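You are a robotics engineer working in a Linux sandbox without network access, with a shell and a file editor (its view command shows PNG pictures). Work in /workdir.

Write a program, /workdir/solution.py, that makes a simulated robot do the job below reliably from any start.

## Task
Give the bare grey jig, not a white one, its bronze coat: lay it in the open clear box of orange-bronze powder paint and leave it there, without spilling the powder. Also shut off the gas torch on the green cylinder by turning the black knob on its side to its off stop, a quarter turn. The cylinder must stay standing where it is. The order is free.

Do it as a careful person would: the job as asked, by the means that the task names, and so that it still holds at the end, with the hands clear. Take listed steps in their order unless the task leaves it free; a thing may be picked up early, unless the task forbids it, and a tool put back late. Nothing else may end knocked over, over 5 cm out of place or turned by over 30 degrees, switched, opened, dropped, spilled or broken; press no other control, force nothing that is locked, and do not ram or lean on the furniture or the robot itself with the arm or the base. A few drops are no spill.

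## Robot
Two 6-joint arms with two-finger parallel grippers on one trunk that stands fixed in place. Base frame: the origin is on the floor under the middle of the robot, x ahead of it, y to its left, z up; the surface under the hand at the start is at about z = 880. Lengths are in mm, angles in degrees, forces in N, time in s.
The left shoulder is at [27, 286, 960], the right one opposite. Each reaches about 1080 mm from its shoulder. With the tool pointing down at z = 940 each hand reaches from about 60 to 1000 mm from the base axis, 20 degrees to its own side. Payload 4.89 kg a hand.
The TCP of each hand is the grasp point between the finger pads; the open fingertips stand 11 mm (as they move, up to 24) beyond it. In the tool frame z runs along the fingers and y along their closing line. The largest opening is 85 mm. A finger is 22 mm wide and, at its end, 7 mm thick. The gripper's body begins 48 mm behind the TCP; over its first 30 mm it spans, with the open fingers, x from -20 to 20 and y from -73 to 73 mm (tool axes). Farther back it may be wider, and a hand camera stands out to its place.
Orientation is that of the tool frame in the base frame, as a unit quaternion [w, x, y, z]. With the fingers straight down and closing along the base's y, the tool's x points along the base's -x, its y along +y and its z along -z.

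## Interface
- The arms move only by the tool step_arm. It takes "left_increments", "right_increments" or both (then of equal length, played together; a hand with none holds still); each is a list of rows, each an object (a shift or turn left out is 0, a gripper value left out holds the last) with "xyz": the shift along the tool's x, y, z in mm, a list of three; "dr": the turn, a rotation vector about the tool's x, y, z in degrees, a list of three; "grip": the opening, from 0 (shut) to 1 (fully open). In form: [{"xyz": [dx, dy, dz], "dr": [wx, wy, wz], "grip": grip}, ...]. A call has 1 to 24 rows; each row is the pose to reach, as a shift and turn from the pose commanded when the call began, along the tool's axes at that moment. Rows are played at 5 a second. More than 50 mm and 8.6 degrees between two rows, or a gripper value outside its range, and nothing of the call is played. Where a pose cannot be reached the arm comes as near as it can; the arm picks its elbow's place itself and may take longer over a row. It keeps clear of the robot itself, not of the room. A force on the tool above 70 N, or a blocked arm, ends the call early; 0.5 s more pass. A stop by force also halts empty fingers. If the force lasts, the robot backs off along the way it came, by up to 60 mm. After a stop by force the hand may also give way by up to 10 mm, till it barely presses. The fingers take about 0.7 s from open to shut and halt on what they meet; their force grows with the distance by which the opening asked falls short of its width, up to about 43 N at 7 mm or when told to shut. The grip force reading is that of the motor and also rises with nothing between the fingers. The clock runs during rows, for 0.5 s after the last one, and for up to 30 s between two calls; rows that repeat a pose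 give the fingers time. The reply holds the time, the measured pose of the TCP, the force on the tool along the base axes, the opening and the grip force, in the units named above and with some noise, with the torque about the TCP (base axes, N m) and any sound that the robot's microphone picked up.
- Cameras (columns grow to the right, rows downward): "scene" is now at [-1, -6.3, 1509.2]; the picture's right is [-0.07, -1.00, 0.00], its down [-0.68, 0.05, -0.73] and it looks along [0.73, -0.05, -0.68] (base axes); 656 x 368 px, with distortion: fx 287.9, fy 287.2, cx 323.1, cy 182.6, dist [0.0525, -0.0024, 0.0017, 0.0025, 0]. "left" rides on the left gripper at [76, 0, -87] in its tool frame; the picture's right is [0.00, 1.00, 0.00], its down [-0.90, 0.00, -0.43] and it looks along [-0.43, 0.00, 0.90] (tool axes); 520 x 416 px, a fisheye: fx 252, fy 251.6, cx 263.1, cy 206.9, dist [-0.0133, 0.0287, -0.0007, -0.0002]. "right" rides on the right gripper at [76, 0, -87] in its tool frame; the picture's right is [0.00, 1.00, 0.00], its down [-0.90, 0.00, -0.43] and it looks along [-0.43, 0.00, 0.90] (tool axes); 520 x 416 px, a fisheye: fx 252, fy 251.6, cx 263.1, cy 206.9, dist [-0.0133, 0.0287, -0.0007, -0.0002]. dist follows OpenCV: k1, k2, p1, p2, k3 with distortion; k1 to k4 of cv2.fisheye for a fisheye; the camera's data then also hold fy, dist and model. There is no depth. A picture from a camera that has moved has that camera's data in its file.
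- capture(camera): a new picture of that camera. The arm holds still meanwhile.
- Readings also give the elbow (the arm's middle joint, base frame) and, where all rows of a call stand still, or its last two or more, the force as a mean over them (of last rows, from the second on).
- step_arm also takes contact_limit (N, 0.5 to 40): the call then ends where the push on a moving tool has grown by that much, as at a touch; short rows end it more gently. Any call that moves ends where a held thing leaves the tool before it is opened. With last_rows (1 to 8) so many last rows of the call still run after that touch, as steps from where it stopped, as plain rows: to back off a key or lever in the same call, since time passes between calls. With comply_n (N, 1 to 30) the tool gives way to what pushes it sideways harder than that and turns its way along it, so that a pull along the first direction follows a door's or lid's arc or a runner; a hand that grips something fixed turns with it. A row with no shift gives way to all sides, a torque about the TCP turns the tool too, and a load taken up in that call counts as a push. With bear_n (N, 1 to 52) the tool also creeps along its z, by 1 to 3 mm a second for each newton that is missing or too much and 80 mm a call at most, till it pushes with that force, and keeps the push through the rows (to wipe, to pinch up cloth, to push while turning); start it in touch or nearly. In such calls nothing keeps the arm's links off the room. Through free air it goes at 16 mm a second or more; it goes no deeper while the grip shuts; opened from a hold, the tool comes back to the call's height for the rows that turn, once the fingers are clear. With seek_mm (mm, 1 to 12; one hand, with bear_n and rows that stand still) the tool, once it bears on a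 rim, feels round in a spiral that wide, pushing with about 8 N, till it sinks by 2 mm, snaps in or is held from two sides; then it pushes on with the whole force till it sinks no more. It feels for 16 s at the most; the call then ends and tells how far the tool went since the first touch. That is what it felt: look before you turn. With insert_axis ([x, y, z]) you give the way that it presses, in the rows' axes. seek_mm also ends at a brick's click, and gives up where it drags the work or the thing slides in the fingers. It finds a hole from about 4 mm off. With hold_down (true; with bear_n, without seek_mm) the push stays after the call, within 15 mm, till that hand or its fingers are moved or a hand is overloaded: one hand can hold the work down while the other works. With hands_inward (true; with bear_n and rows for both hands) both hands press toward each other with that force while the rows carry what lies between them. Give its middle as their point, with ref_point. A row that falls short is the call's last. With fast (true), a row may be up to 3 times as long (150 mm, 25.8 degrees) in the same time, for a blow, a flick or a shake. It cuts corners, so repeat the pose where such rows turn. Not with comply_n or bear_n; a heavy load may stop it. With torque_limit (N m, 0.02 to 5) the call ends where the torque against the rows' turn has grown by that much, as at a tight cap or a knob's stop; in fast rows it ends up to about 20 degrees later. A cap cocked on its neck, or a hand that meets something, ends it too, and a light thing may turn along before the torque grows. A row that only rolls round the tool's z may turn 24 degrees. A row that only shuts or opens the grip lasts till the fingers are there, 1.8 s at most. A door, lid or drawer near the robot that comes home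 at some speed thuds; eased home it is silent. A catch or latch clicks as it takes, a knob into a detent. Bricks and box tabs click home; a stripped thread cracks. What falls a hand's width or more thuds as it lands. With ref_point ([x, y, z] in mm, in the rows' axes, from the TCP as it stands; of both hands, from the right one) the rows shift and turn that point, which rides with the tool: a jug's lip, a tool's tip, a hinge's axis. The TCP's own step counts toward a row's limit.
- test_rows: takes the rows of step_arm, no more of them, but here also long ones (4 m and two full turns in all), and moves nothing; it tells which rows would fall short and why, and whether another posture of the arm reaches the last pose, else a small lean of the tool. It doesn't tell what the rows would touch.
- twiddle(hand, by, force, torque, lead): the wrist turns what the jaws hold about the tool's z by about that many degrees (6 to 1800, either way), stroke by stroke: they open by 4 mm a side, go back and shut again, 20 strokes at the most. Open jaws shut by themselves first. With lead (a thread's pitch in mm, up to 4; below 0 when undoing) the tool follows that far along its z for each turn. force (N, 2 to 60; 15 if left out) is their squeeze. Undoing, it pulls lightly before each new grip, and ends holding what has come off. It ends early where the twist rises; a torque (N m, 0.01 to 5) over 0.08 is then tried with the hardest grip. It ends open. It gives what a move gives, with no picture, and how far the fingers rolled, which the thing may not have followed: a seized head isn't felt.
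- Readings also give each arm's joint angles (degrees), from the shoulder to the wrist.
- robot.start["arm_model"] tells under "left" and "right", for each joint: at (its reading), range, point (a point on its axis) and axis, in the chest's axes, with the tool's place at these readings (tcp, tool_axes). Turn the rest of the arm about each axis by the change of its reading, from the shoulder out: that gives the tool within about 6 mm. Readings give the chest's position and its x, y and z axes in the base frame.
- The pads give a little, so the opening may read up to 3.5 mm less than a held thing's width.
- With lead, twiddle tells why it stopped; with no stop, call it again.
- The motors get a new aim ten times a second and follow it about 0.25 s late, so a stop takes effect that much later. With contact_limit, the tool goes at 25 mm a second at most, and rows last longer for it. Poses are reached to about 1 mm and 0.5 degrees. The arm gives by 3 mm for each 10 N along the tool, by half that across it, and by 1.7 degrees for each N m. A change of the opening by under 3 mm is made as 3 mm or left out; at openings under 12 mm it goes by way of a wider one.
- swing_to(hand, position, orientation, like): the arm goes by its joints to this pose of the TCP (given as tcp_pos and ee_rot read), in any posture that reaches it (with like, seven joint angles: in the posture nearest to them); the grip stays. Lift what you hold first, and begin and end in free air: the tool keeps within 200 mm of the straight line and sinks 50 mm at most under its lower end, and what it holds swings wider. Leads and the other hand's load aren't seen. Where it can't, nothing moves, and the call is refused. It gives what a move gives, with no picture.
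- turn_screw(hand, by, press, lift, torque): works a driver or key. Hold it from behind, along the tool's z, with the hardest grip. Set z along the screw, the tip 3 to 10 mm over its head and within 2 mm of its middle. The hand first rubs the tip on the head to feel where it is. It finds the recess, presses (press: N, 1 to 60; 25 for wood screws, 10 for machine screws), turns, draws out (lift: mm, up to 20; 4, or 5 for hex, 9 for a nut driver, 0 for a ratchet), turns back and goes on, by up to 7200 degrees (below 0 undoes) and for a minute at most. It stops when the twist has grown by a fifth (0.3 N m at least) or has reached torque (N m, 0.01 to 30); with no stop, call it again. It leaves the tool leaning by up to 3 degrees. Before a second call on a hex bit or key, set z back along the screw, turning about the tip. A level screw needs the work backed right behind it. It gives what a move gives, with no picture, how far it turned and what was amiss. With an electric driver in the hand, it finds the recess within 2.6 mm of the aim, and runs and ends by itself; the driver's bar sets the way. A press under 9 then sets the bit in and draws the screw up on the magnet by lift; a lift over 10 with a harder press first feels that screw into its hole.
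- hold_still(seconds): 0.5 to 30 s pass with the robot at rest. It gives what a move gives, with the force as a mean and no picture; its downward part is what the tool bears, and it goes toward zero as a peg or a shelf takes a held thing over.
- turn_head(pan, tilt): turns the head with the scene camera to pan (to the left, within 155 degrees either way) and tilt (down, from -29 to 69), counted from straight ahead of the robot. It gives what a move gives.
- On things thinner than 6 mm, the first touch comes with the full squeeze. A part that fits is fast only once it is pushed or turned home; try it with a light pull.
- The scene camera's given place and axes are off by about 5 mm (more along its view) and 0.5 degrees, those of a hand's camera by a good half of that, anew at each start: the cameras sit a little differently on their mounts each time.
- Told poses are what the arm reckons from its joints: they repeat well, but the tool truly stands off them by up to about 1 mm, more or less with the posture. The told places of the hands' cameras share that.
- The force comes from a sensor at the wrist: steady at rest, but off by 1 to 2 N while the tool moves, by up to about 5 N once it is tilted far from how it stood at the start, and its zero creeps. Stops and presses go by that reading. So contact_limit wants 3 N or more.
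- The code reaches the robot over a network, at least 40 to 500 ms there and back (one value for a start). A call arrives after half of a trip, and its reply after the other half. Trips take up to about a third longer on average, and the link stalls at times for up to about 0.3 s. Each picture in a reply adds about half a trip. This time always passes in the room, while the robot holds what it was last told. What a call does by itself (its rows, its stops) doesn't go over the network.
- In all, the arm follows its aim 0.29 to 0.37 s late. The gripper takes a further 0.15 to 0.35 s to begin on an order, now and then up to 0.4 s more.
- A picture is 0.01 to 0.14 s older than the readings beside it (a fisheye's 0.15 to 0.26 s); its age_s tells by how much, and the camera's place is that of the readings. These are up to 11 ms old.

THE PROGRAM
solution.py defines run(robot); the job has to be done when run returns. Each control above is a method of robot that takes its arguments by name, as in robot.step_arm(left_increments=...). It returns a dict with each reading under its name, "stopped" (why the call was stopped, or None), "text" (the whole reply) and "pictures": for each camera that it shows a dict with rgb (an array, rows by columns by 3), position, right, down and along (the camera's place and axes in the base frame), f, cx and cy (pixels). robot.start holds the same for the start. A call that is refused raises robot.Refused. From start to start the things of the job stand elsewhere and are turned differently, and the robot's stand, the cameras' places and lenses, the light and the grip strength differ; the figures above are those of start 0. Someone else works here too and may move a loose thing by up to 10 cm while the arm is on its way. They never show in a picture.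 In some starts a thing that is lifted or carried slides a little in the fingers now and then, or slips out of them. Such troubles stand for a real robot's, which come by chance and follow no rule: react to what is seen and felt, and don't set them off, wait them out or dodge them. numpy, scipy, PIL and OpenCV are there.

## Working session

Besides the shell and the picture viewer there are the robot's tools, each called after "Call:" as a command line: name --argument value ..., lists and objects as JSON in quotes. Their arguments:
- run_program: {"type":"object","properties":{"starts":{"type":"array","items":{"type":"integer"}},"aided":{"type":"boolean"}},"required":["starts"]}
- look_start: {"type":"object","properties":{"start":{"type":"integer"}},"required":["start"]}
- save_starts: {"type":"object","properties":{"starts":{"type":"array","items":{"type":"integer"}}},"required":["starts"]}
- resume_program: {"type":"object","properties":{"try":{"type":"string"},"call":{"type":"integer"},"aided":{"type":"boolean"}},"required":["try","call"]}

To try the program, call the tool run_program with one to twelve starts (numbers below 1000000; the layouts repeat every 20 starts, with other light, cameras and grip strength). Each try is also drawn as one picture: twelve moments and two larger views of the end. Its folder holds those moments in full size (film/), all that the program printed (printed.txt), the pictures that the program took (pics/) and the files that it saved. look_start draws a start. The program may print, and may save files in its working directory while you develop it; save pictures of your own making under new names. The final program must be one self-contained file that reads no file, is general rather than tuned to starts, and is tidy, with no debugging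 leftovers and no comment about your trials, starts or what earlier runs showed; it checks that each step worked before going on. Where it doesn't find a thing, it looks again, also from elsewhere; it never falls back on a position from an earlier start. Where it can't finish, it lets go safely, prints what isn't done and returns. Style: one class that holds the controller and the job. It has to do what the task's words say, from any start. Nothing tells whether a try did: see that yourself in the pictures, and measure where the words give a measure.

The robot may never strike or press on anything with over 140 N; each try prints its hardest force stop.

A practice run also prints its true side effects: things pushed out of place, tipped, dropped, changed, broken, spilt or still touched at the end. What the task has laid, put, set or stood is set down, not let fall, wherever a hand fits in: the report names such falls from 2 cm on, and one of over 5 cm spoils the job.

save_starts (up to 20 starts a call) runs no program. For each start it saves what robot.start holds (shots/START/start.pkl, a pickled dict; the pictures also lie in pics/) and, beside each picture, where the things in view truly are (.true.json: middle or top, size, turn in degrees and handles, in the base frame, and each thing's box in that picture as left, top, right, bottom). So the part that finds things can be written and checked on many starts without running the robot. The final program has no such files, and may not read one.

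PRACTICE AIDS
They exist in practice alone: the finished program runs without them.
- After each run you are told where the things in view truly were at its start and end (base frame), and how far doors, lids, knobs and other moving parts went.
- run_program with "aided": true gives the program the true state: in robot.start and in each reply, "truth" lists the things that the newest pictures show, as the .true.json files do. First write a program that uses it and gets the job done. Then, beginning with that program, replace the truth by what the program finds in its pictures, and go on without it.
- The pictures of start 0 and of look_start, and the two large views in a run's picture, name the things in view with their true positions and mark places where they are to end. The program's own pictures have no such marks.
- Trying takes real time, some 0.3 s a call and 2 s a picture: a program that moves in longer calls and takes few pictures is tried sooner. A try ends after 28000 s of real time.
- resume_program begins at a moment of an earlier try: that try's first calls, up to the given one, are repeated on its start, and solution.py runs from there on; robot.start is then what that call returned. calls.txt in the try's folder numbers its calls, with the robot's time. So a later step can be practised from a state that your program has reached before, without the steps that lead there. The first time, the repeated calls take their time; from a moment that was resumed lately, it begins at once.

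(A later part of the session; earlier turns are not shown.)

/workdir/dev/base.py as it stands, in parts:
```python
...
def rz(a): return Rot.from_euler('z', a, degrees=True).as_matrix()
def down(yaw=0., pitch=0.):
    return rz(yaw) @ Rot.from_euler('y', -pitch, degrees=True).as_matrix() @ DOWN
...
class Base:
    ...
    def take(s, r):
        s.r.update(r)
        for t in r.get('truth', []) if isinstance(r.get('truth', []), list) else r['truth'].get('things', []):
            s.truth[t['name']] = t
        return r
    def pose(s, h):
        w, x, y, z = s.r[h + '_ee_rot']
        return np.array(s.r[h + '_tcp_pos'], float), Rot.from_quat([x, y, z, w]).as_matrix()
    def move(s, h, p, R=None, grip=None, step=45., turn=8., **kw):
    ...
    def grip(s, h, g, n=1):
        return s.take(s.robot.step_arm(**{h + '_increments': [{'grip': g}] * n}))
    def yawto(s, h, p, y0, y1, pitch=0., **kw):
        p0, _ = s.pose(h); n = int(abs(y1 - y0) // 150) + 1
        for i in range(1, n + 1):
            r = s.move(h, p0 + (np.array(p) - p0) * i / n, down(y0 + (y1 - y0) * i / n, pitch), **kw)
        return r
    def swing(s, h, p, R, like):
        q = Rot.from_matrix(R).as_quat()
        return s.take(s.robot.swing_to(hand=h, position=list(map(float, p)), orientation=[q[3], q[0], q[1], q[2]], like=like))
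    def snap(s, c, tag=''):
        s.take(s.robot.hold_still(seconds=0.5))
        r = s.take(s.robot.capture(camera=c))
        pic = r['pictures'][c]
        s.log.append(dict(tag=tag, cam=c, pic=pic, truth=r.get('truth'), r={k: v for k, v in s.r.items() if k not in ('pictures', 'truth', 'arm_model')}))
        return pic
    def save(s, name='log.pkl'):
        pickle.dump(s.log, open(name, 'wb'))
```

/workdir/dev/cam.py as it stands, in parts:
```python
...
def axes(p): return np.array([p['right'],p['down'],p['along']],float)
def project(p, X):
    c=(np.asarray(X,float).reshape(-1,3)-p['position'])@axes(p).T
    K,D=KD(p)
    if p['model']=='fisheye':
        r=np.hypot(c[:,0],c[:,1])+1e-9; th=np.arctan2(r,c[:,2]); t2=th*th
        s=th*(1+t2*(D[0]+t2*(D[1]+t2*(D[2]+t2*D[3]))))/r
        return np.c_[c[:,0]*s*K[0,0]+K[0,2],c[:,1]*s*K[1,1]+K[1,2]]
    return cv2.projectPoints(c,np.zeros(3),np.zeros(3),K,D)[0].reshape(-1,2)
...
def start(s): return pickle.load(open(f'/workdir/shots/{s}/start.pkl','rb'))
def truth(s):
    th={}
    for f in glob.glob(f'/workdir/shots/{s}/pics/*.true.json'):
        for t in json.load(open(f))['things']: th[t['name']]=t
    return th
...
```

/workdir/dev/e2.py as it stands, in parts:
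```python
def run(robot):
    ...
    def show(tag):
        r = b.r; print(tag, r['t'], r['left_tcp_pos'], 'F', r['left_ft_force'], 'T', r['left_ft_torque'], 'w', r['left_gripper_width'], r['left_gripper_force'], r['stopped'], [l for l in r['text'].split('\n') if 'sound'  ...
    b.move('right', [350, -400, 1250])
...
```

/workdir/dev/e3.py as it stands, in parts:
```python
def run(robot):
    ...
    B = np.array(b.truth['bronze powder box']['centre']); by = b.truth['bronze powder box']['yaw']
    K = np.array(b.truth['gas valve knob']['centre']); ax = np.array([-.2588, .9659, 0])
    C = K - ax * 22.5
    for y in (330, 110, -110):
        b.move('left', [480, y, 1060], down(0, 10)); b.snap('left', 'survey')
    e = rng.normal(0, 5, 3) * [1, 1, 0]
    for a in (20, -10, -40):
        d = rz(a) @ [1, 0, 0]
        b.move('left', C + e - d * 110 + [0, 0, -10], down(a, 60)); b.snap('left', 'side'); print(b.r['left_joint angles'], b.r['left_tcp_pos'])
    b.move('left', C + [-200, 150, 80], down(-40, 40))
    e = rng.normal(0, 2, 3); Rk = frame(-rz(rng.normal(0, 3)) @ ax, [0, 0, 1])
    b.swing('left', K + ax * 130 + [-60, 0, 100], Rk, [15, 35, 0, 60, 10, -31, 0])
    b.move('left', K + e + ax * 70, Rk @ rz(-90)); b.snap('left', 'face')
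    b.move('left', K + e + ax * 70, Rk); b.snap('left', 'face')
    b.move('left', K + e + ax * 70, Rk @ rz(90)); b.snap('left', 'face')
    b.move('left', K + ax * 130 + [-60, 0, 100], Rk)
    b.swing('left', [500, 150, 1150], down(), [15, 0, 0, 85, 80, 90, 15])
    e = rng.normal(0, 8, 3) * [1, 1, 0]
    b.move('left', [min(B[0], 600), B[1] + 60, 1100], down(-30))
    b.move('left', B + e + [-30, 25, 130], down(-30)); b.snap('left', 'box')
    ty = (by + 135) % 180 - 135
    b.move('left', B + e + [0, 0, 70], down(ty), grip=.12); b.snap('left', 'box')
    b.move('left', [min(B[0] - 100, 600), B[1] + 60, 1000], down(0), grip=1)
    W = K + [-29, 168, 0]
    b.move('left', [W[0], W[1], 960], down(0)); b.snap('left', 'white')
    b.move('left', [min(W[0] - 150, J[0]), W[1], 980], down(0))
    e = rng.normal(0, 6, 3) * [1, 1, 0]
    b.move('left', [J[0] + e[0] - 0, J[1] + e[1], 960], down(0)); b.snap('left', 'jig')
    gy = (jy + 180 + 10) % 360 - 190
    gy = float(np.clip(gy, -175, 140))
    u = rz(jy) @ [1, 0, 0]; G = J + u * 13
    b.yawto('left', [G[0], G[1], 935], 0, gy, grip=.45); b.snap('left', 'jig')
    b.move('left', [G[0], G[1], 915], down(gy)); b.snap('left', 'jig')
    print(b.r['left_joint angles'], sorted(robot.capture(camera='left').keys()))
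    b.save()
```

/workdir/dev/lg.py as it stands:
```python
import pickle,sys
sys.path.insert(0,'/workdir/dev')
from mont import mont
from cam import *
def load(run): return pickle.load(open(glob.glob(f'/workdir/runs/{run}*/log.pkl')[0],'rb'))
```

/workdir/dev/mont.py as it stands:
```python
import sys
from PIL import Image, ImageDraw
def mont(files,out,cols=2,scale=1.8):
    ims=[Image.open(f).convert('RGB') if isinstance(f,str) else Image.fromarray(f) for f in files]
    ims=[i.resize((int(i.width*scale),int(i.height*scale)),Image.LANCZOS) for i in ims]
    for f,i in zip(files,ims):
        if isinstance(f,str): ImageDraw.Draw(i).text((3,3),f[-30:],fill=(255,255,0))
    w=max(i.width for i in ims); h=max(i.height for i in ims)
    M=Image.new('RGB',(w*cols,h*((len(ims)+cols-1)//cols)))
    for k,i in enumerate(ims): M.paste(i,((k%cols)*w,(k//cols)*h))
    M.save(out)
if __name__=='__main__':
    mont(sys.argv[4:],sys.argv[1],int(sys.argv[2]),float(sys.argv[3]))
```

View /workdir/pics/a.png

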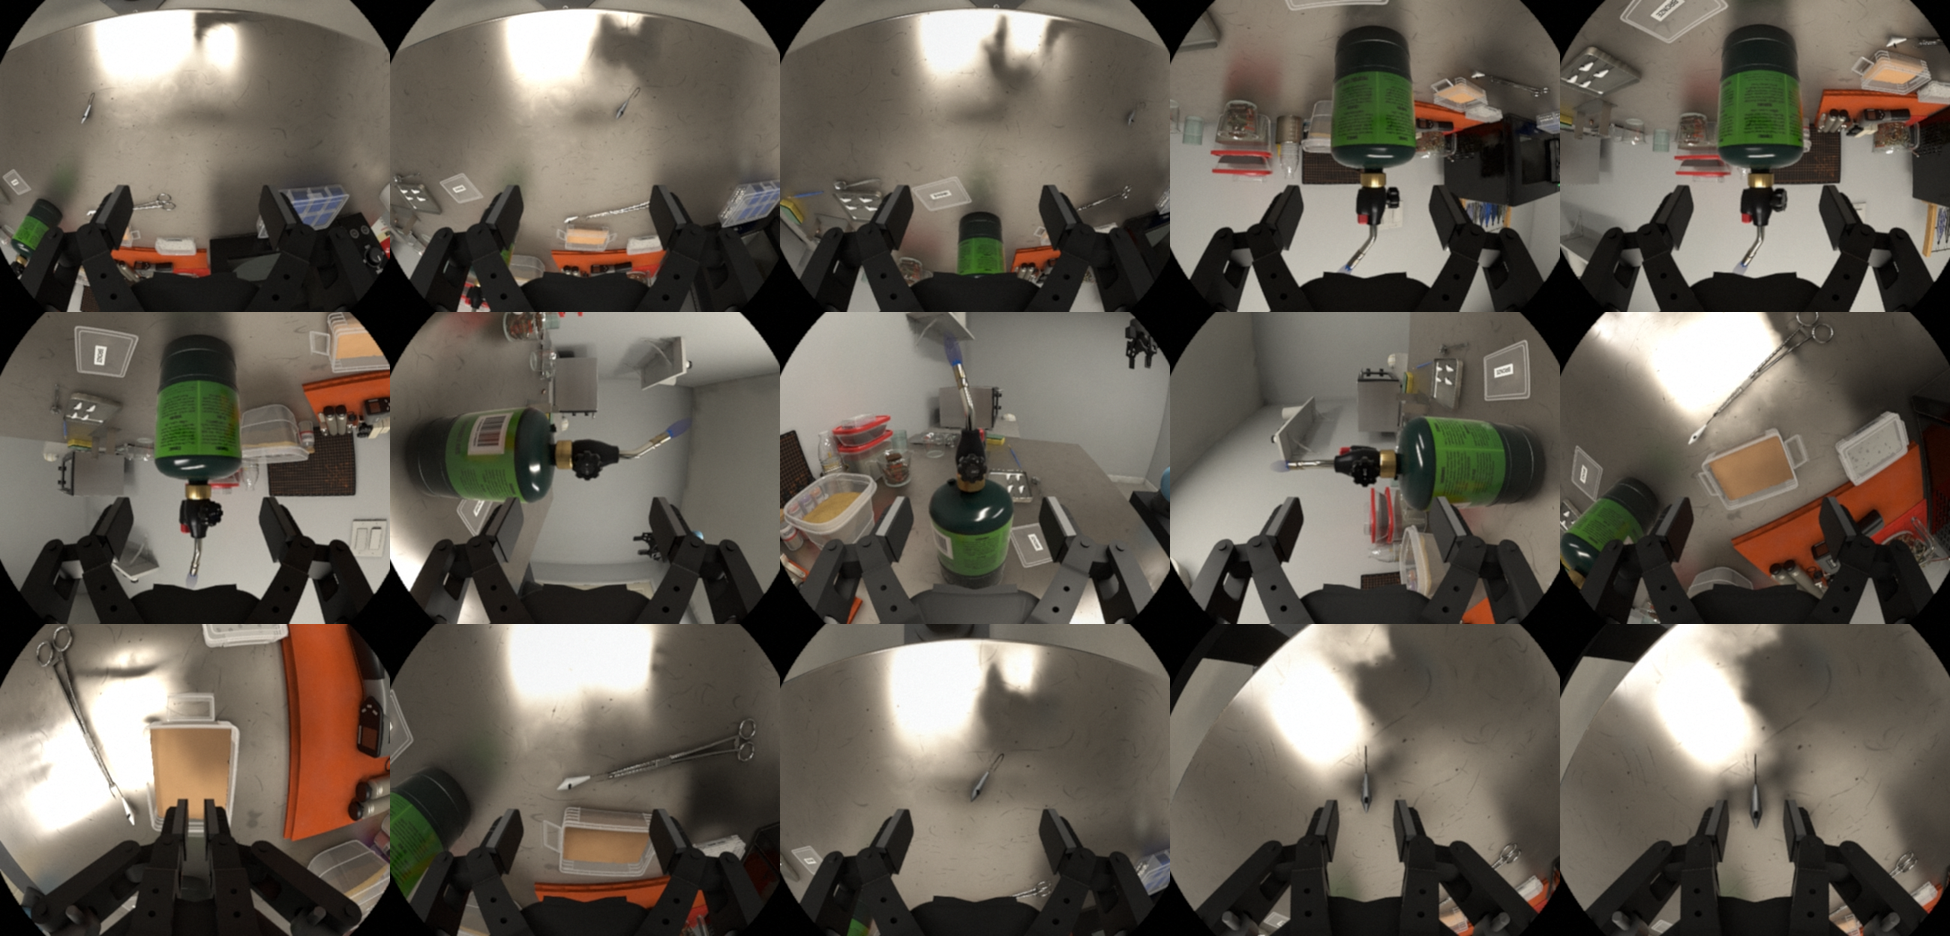

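```bash
cd /workdir/dev; cat > fing.py <<'E'
from lg import *
from scipy.spatial.transform import Rotation as Rot
from scipy.optimize import least_squares
from scipy.ndimage import map_coordinates
CAMP=np.array([76.3,0,-86.6]); s_,c_=.431,.9024
CAMA=np.array([[0,1,0],[-c_,0,-s_],[-s_,0,c_]])
def loglum(rgb): return np.log(rgb.astype(np.float32).mean(2)+8)
def samp(im,uv): return map_coordinates(im,[uv[...,1],uv[...,0]],order=1,mode='nearest')
def pads(w,sh=(0,0,0)):
    P=[];O=[];I=[]
    for sg in (-1,1):
        h=w/2
        for k,(a,b,o,n) in enumerate((((10.3+sh[0],h+.8,10.3+sh[0]),(10.3+sh[0],h+5,10.3+sh[0]),(1,0,1),8),((7,h,11+sh[1]),(-7,h,11+sh[1]),(0,-1,0),14),((-11-sh[2],h,5),(-11-sh[2],h,-23),(0,-1,0),24))):
            p=np.linspace(a,b,n)*[1,sg,1]; t=(np.array(b)-a)*[1,sg,1]
            P.append(p); O.append(np.tile(np.r_[t/np.linalg.norm(t),np.array(o)*[1,sg,1]],(n,1))); I+= [k+3*(sg>0)]*n
    O=np.vstack(O); return np.vstack(P),O[:,:3],O[:,3:],np.array(I)
def edge(im,uv,n,R):
    s=np.arange(-R-1,R+1.01,.25)
    pr=samp(im,uv[:,None]+s[None,:,None]*n[:,None])
    g=pr[:,8:]-pr[:,:-8]; s=s[4:-4]
    w=np.clip(g-.6*g.max(1,keepdims=True),0,None)*(abs(s[None]-s[g.argmax(1)][:,None])<1.6)
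    return (w*s).sum(1)/(w.sum(1)+1e-9), g.max(1)
def calib(pic,w,sh=(0,0,0)):
    p=dict(pic,right=CAMA[0],down=CAMA[1],along=CAMA[2],position=CAMP)
    P,T,O,I=pads(w,sh); uv=project(p,P); t=project(p,P+T*.1)-uv; t/=np.linalg.norm(t,axis=1,keepdims=True)
    n=np.c_[t[:,1],-t[:,0]]; n*=np.sign(((project(p,P+O*.1)-uv)*n).sum(1))[:,None]
    im=loglum(pic['rgb']); lin=pic['rgb'].astype(np.float32).mean(2)
    g=np.arange(-7,7.1,1); D=np.array(np.meshgrid(g,g,g)).reshape(3,-1).T
    U=project(p,(P[None]-D[:,None]).reshape(-1,3)).reshape(len(D),-1,2)
    sc=np.tanh((samp(im,U+1.5*n)-samp(im,U-1.5*n))/.4).mean(1)
    d=D[sc.argmax()]
    for R in (2.5,2,1.5):
        uv=project(p,P-d); o,st=edge(lin,uv,n,R); q=uv+o[:,None]*n; wt=(st>10)*1.
        f=lambda d: np.r_[((project(p,P-d)-q)*n).sum(1)*wt,d*.05]
        r=least_squares(f,d,loss='soft_l1',f_scale=.3); d=r.x
    res=r.fun[:-3]
    return d,sc.max(),np.array([np.median(res[I==k]) for k in range(6)])
if __name__=='__main__':
    np.set_printoptions(precision=2,suppress=True)
    for run in ('004_start0','004_start2','004_start13'):
        for l in load(run):
            if l['cam']=='left' and l['r']['left_gripper_width']>80: print(run,l['tag'],l['r']['left_gripper_width'],*calib(l['pic'],85))
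    A=[]
    for s in range(20):
        st=start(s)
        for h in ('left','right'):
            d,sc,res=calib(st['pictures'][h],85); A.append(np.r_[d,sc,res])
    A=np.array(A); print(A[:,:4].T); print(np.median(A,0),A.mean(0),A.std(0))
E
python3 fing.py
```

```text
004_start0 start 85.3 [ 1.26 -1.45  3.36] 0.5989089 [ 0.96 -0.34  0.29  0.58 -0.22  0.  ]
004_start0 survey 85.3 [ 0.94 -1.55  3.36] 0.72504896 [ 1.32 -0.28  0.18  1.17 -0.44  0.39]
004_start0 survey 85.3 [ 1.15 -1.46  3.34] 0.7796449 [ 1.24 -0.27  0.2   0.94 -0.31  0.65]
004_start0 survey 85.3 [ 0.83 -1.61  3.75] 0.9587152 [ 1.11 -0.34  0.2   0.94 -0.76  0.28]
004_start0 side 85.3 [ 0.77 -1.62  3.68] 0.93368214 [ 1.36 -0.28  0.22  1.21 -0.71  0.29]
004_start0 side 85.3 [ 0.78 -1.63  3.77] 0.9816831 [ 1.21 -0.33  0.23  1.01 -0.77  0.3 ]
004_start0 side 85.3 [ 0.85 -1.68  3.83] 0.9467611 [ 1.15 -0.34  0.26  0.92 -0.83  0.26]
004_start0 face 85.3 [ 1.36 -1.52  3.51] 0.6401051 [ 1.   -0.46  0.32  0.68 -0.36  0.83]
004_start0 face 85.3 [ 0.62 -1.64  3.11] 0.79293334 [ 0.    0.07 -0.03  0.   -0.24  0.13]
004_start0 face 85.3 [ 0.73 -1.65  4.72] 0.6938379 [ 0.34 -0.91  0.27  0.    0.    0.03]
004_start0 box 85.3 [ 0.85 -1.55  3.37] 0.7678256 [ 1.31 -0.15  0.15  0.6  -0.47  0.32]
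004_start0 white 85.3 [ 0.95 -1.62  3.53] 0.94404566 [ 1.12 -0.37  0.24  0.74 -0.71  0.28]
004_start0 jig 85.3 [ 0.97 -1.61  3.51] 0.9321756 [ 1.17 -0.37  0.19  0.86 -0.67  0.28]
004_start2 start 85.3 [-1.68  1.1   3.69] 0.7494869 [ 1.13 -0.28  0.18  1.1  -0.51  0.42]
004_start2 survey 85.3 [-1.77  1.09  3.6 ] 0.74305683 [ 1.28 -0.22  0.2   1.21 -0.4   0.4 ]
004_start2 survey 85.3 [-1.11  0.72  3.93] 0.91817623 [ 0.39  0.04 -0.06 -0.01 -1.    0.24]
004_start2 survey 85.3 [-1.76  1.03  3.91] 0.965629 [ 1.13 -0.4   0.25  1.02 -0.49  0.3 ]
004_start2 side 85.3 [-1.87  1.01  3.98] 0.9904389 [ 1.23 -0.39  0.24  1.11 -0.55  0.23]
004_start2 side 85.3 [-1.87  1.    4.01] 0.9762047 [ 1.19 -0.38  0.22  1.34 -0.6   0.24]
004_start2 side 85.3 [-1.74  0.96  4.04] 0.94132465 [ 1.15 -0.36  0.3   1.05 -0.68  0.26]
004_start2 face 85.3 [-1.13  1.1   3.65] 0.5239268 [ 0.86 -0.54  0.33  0.53 -0.25  0.  ]
004_start2 face 85.3 [-2.    1.    3.28] 0.8014084 [ 0.    0.02  0.    0.   -0.19  0.08]
004_start2 face 85.3 [ 9.1   6.9  -9.49] 0.6441804 [-0.61  0.3  -0.17  0.    0.   -0.  ]
004_start2 box 85.3 [-1.88  1.08  3.35] 0.7394577 [ 0.74 -0.03  0.05  0.   -0.07  0.02]
004_start2 white 85.3 [-1.81  1.01  3.94] 0.95001227 [ 1.11 -0.39  0.21  0.96 -0.58  0.27]
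004_start2 jig 85.3 [-1.74  1.06  3.88] 0.93771595 [ 1.11 -0.43  0.24  0.98 -0.47  0.25]
004_start13 start 85.2 [1.58 2.55 1.04] 0.618861 [ 1.01 -0.51  0.25  0.52 -0.12  0.02]
004_start13 survey 85.2 [1.49 2.53 0.92] 0.75637984 [ 1.3  -0.41  0.19  0.66 -0.2   0.2 ]
004_start13 survey 85.2 [1.49 2.54 1.05] 0.78522664 [ 1.13 -0.43  0.22  1.15 -0.25  0.18]
004_start13 survey 85.2 [1.46 2.49 1.38] 0.95783335 [ 0.94 -0.58  0.26  0.98 -0.36  0.21]
004_start13 side 85.2 [1.43 2.5  1.38] 0.9791511 [ 0.98 -0.6   0.25  1.06 -0.39  0.23]
004_start13 side 85.2 [1.43 2.49 1.39] 0.98293096 [ 0.98 -0.61  0.27  1.02 -0.37  0.24]
004_start13 side 85.2 [1.52 2.46 1.35] 0.95352834 [ 0.96 -0.53  0.28  0.98 -0.39  0.25]
004_start13 face 85.2 [1.47 2.48 1.06] 0.7249735 [ 1.16 -0.38  0.2   1.26 -0.28  0.16]
004_start13 face 85.2 [1.27 2.48 0.7 ] 0.7770471 [ 0.   -0.12  0.06  0.    0.03  0.01]
004_start13 face 85.2 [1.31 2.49 1.18] 0.69424814 [ 1.2  -0.41  0.17  0.   -0.01  0.03]
004_start13 box 85.2 [1.38 2.51 0.94] 0.67314965 [ 1.28 -0.31  0.16  0.   -0.05  0.  ]
004_start13 white 85.2 [1.47 2.51 1.31] 0.92796534 [ 0.92 -0.59  0.25  0.97 -0.4   0.22]
004_start13 jig 85.2 [1.41 2.49 1.37] 0.92056143 [ 0.97 -0.6   0.25  1.05 -0.37  0.22]
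[[ 1.26 -2.51 -0.45  1.44 -1.68 -1.27 -3.34 -1.87 -1.34 -2.9   3.43 -0.53
   5.35  0.28  4.8   2.85 -1.64  1.04  0.43  1.69  6.99 -1.16  6.6   1.88
   2.42  1.21  1.58 -1.48 -1.18 -0.53 -0.98  2.74  1.36 -2.62  0.92 -2.33
  -2.58  1.02  0.63 -1.88]
 [-1.45 -0.17 -0.52  0.37  1.1  -0.68 -0.67 -1.42 -3.43 -0.46 -2.93 -3.99
   3.84  2.2   3.31 -0.36 -2.82 -1.14 -0.56  2.21  6.62 -0.53  7.32  2.7
   2.22 -0.21  2.55  2.23 -0.73 -1.17  1.28  1.94  4.01 -1.08  2.06  2.72
  -4.16  0.6   1.66 -2.8 ]
 [ 3.36  2.94  2.36 -1.39  3.69  2.1   3.17  3.89  1.68 -1.49 -2.11 -0.96
  -1.57  2.99 -6.99 -5.77  0.39  0.63  5.02 -1.74 -8.08 -1.95 -7.3  -2.91
  -1.39 -4.09  1.04  7.34 -1.01  0.36 -3.82 -3.3  -2.08  1.18  3.7   1.31
   0.27 -4.46  0.82 -1.15]
 [ 0.6   0.93  0.58  0.9   0.75  0.92  0.56  0.88  0.7   0.9   0.62  0.95
   0.68  0.89  0.66  0.6   0.66  0.91  0.58  0.76  0.7   0.86  0.71  0.92
   0.7   0.88  0.62  0.9   0.56  0.93  0.53  0.93  0.56  0.94  0.5   0.9
   0.6   0.9   0.67  0.94]]
[ 0.36 -0.19 -0.34  0.73  0.74 -0.37  0.22  0.77 -0.25  0.14] [ 0.44  0.49 -0.38  0.76  0.68 -0.38  0.21  0.7  -0.3   0.14] [2.53 2.57 3.43 0.15 0.43 0.24 0.12 0.41 0.26 0.17]
```

```bash
cd /workdir/dev; cat > geo.py <<'E'
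from fing import *
SH=(.6,0,0)
def caldata(run):
    L=load(run)
    d=np.median([calib(l['pic'],85,SH)[0] for l in L if l['tag']=='side'],0)
    for l in L:
        if l['cam']=='left':
            p=l['pic']; Rt=axes(p).T@CAMA
            p['position']=p['position']+Rt@d
    T={}
    for l in L:
        for t in l['truth'] or []: T[t['name']]=t
    return L,T,d
def plane(p,o,ex,ey,a,b,res,grid=5):
    xs=np.arange(a[0],a[1],res); ys=np.arange(b[1],b[0],-res)
    X,Y=np.meshgrid(xs,ys)
    uv=project(p,o+X.reshape(-1,1)*ex+Y.reshape(-1,1)*ey).astype(np.float32).reshape(*X.shape,2)
    im=cv2.remap((255*(p['rgb']/255.)**.7).astype(np.uint8),uv[...,0],uv[...,1],cv2.INTER_CUBIC)
    if grid:
      for x in range(int(np.ceil(a[0]/grid))*grid,int(a[1]),grid):
        for y in range(int(np.ceil(b[0]/grid))*grid,int(b[1]),grid):
            c=(int((x-a[0])/res),int((b[1]-y)/res)); cv2.circle(im,c,1,(0,255,255) if x*y else (255,255,0),-1)
            if x%10==0 and y==int(np.ceil(b[0]/grid))*grid+grid: cv2.putText(im,str(x),c,0,.4,(255,0,255))
            if y%10==0 and x==int(np.ceil(a[0]/grid))*grid: cv2.putText(im,str(y),c,0,.4,(255,0,255))
    return im
E
python3 -c "
from geo import *
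L,T,d=caldata('004_start0'); print(d,calib(L[5]['pic'],85,SH))
C=np.array([766.5,-154,880]); ax=np.array([-.2588,.9659,0]); Z=np.array([0,0,1.])
ims=[]
for i in (5,7,9,10):
    p=L[i]['pic']; v=C-p['position']; v[2]=0; v/=np.linalg.norm(v); ex=np.cross(Z,v)
    print(i,p['position'],np.degrees(np.arctan2(ex[1],ex[0]))-105)
    ims.append(plane(p,C,ex,Z,(-52,42),(140,325),.2))
mont(ims,'../pics/a.png',4,1)
ims=[]
for run in ('004_start0','004_start2'):
    L,T,d=caldata(run); j=T['bare jig']; a=np.radians(j['yaw']); ex=np.array([np.cos(a),np.sin(a),0]); ey=np.cross(Z,ex)
    for i in (14,16):
        ims.append(plane(L[i]['pic'],np.r_[j['centre'][:2],884.5],ex,ey,(-38,38),(-20,20),.1))
mont(ims,'../pics/b.png',2,1)
"
```

```text
[ 0.71265333 -1.61632797  3.49853138] (array([ 0.60212401, -1.59932868,  3.21986253]), np.float32(0.84009534), array([ 0.        ,  0.03990513,  0.00832032,  2.19825566, -0.33490103,
        0.1670304 ]))
5 [ 563.96617013 -229.58812063 1041.13050125] 5.466193919639181
7 [ 600.2157601   -13.34917951 1040.62712438] -55.22607011352627
9 [ 731.95943337   16.17660705 1151.90732782] -93.52659582778448
10 [6.53869982e+02 6.26989901e-01 1.07691122e+03] -68.93047348420265
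```

View /workdir/pics/a.png

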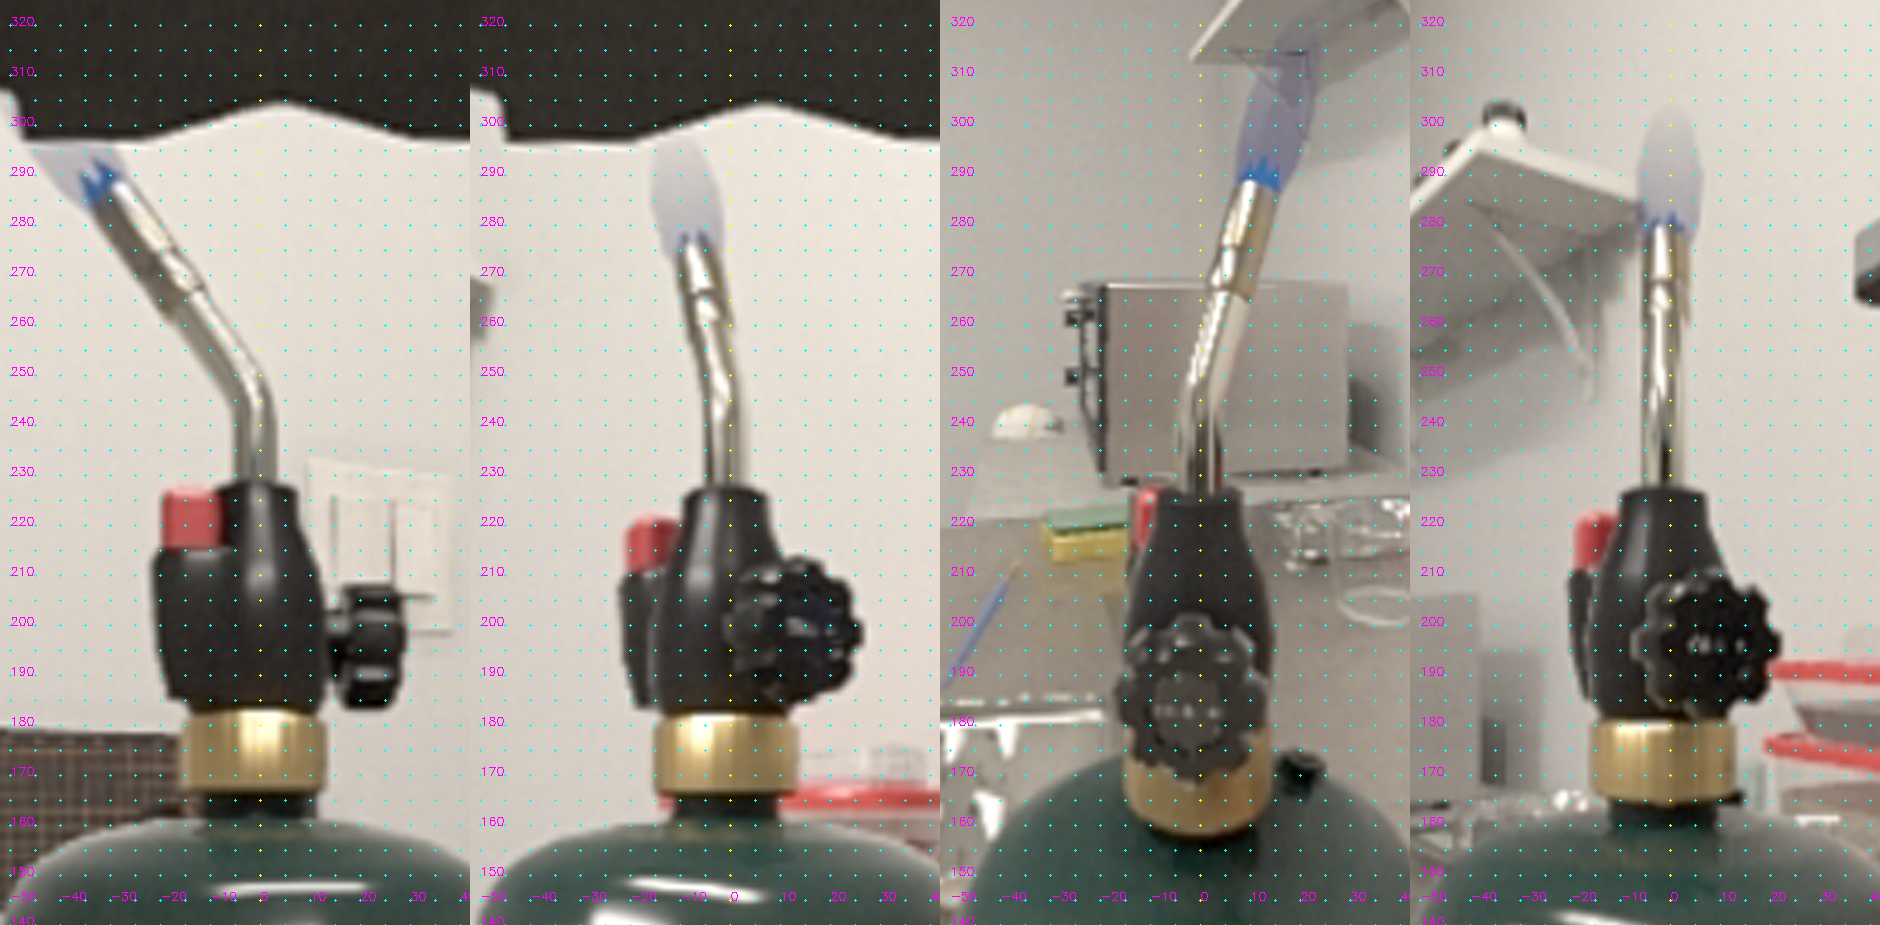

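View /workdir/pics/b.png

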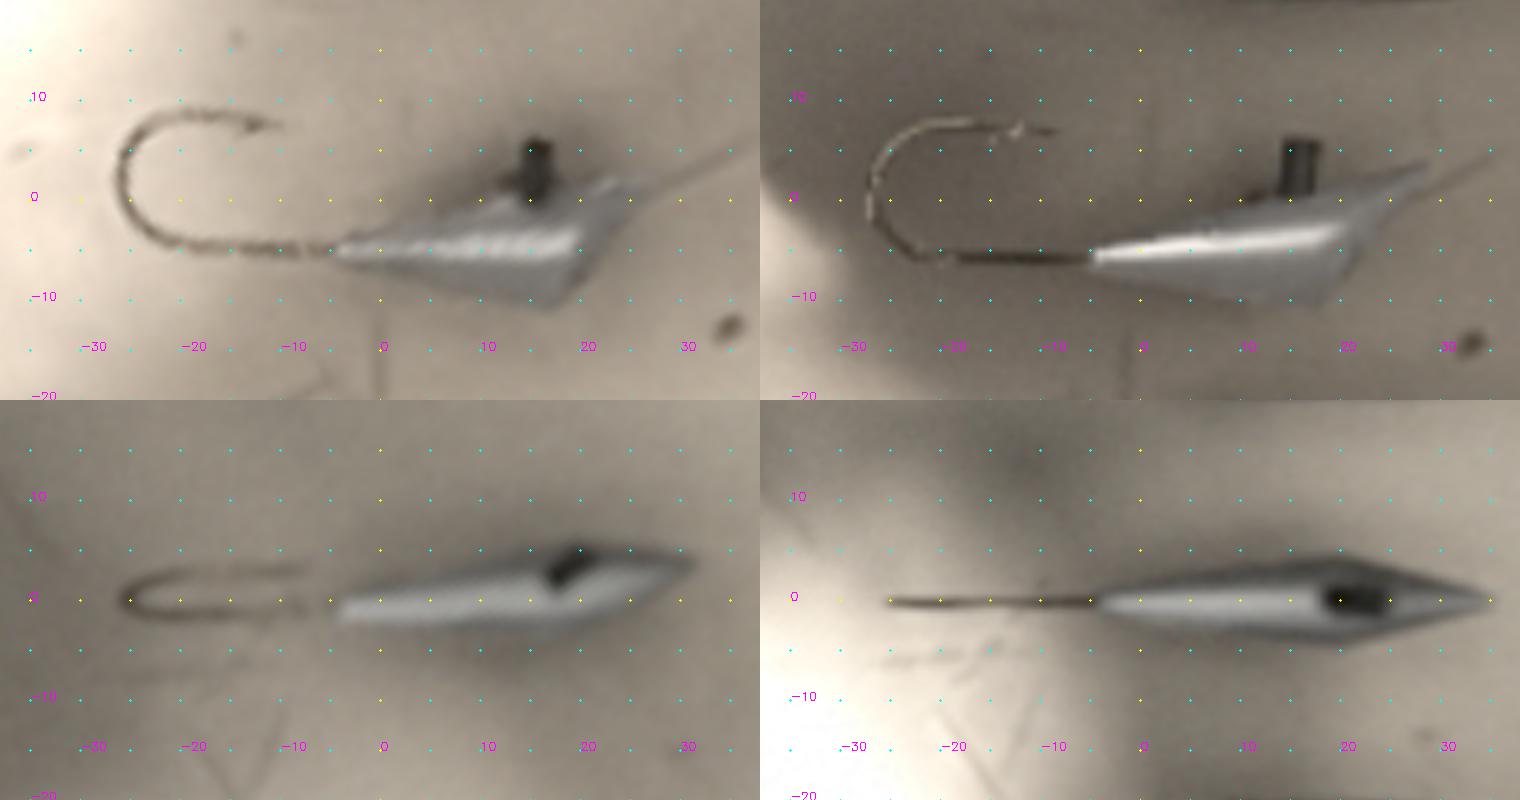

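```bash
cd /workdir; python3 - <<'E'
s=open('dev/e3.py').read()
s=s.replace("; print(b.r['left_joint angles'], b.r['left_tcp_pos'])","")
s=s.replace("""    b.move('left', K + ax * 130 + [-60, 0, 100], Rk)
    b.swing('left', [500""","""    lim = float(rng.choice([0.06, 0.08, 0.1, 0.12]))
    out = open('exp.txt', 'w')
    def say(*a): print(*a, file=out, flush=True)
    tq = lambda: round(float(np.dot(b.r['left_ft_torque'], ax)), 3)
    b.move('left', K + ax * 50, Rk, grip=.5)
    e = rng.normal(0, .7, 3); b.move('left', K + e + ax * 20.5, Rk, step=10); b.move('left', K + e + ax * 20.5, Rk)
    b.grip('left', 23 / 85); b.snap('left', 'held'); t0 = tq(); j0 = b.r['left_joint angles'][6]; w0 = b.r['left_gripper_width'], b.r['left_gripper_force']
    r1 = b.take(robot.step_arm(left_increments=[{'dr': [0, 0, 5 * i]} for i in range(1, 17)], torque_limit=0.25)); t1 = tq(); k1 = b.truth['gas valve knob']['now']
    r = b.take(robot.step_arm(left_increments=[{'dr': [0, 0, 1.5 * i]} for i in range(1, 21)], torque_limit=lim)); t2 = tq()
    b.take(robot.hold_still(seconds=1)); t3 = tq()
    say('knob', lim, e.round(1), w0, r1['stopped'], k1, bool(r['stopped']), 'turned', round(j0 - b.r['left_joint angles'][6], 1), b.truth['gas valve knob']['now'], 'tq', t0, t1, t2, t3, (r['stopped'] or '')[:90])
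    b.grip('left', .48); say('   after', tq(), b.truth['gas valve knob']['now'], np.array(b.truth['gas valve knob']['centre']) - K)
    b.move('left', K + ax * 70); b.move('left', K + ax * 70, Rk, grip=1); b.snap('left', 'off')
    b.move('left', K + ax * 130 + [-60, 0, 100], Rk)
    b.swing('left', [500""")
i=s.index("    u = rz(jy)")
s=s[:i]+"""    gx = float(rng.choice([12, 15, 18])); tilt0 = b.truth['bare jig']['tilt']
    u = rz(jy) @ [1, 0, 0]; G = J + u * gx
    b.yawto('left', [G[0], G[1], 935], 0, gy, grip=.42); b.snap('left', 'jig')
    r = b.move('left', [G[0], G[1], 898], down(gy), step=4, contact_limit=4); zt = b.pose('left')[0][2]
    b.move('left', [G[0], G[1], zt + 1.7]); b.snap('left', 'low')
    b.grip('left', 0)
    def rel():
        p, R = b.pose('left'); j = b.truth['bare jig']
        return b.r['left_gripper_width'], j['tilt'], round(j['centre'][2] - p[2] + 24)
    say('jig', tilt0, 'gx', gx, 'touch', zt, rel(), b.r['left_gripper_force'])
    H = []
    b.move('left', [G[0], G[1], 935], step=10); H.append(rel())
    for i in range(8):
        r = b.move('left', [G[0] - 50 * (i % 2), G[1], 935], step=10); H.append(rel())
    say('   ', H); b.snap('left', 'carry')
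    v = rz(ty) @ [1, 0, 0]; T = B + v * gx
    if B[0] > 700: b.yawto('left', [min(560, G[0]), T[1] + 30, 965], gy, ty)
    else: b.move('left', [G[0], G[1], 965]); b.yawto('left', [G[0], G[1], 965], gy, ty)
    b.move('left', [T[0], T[1], 965], down(ty)); b.snap('left', 'over')
    r = b.move('left', [T[0], T[1], 903], step=4, contact_limit=3)
    say('   down', b.pose('left')[0][2], bool(r['stopped']), rel(), b.r['left_ft_force'])
    b.grip('left', 22 / 85); b.move('left', [T[0], T[1], 965], step=10); b.snap('left', 'laid')
    j = b.truth['bare jig']; say('   laid', (rz(ty).T @ (np.array(j['centre']) - B)).round(), j['centre'][2], j['tilt'], j['foot_top_z'], np.array(b.truth['bronze powder box']['centre']) - B)
    b.move('left', [T[0], T[1], 1010], grip=1); b.snap('left', 'laid')
    b.save()
"""
open('dev/e4.py','w').write(s)
E
cat dev/base.py dev/e4.py > solution.py
```

```text
(no output)
```

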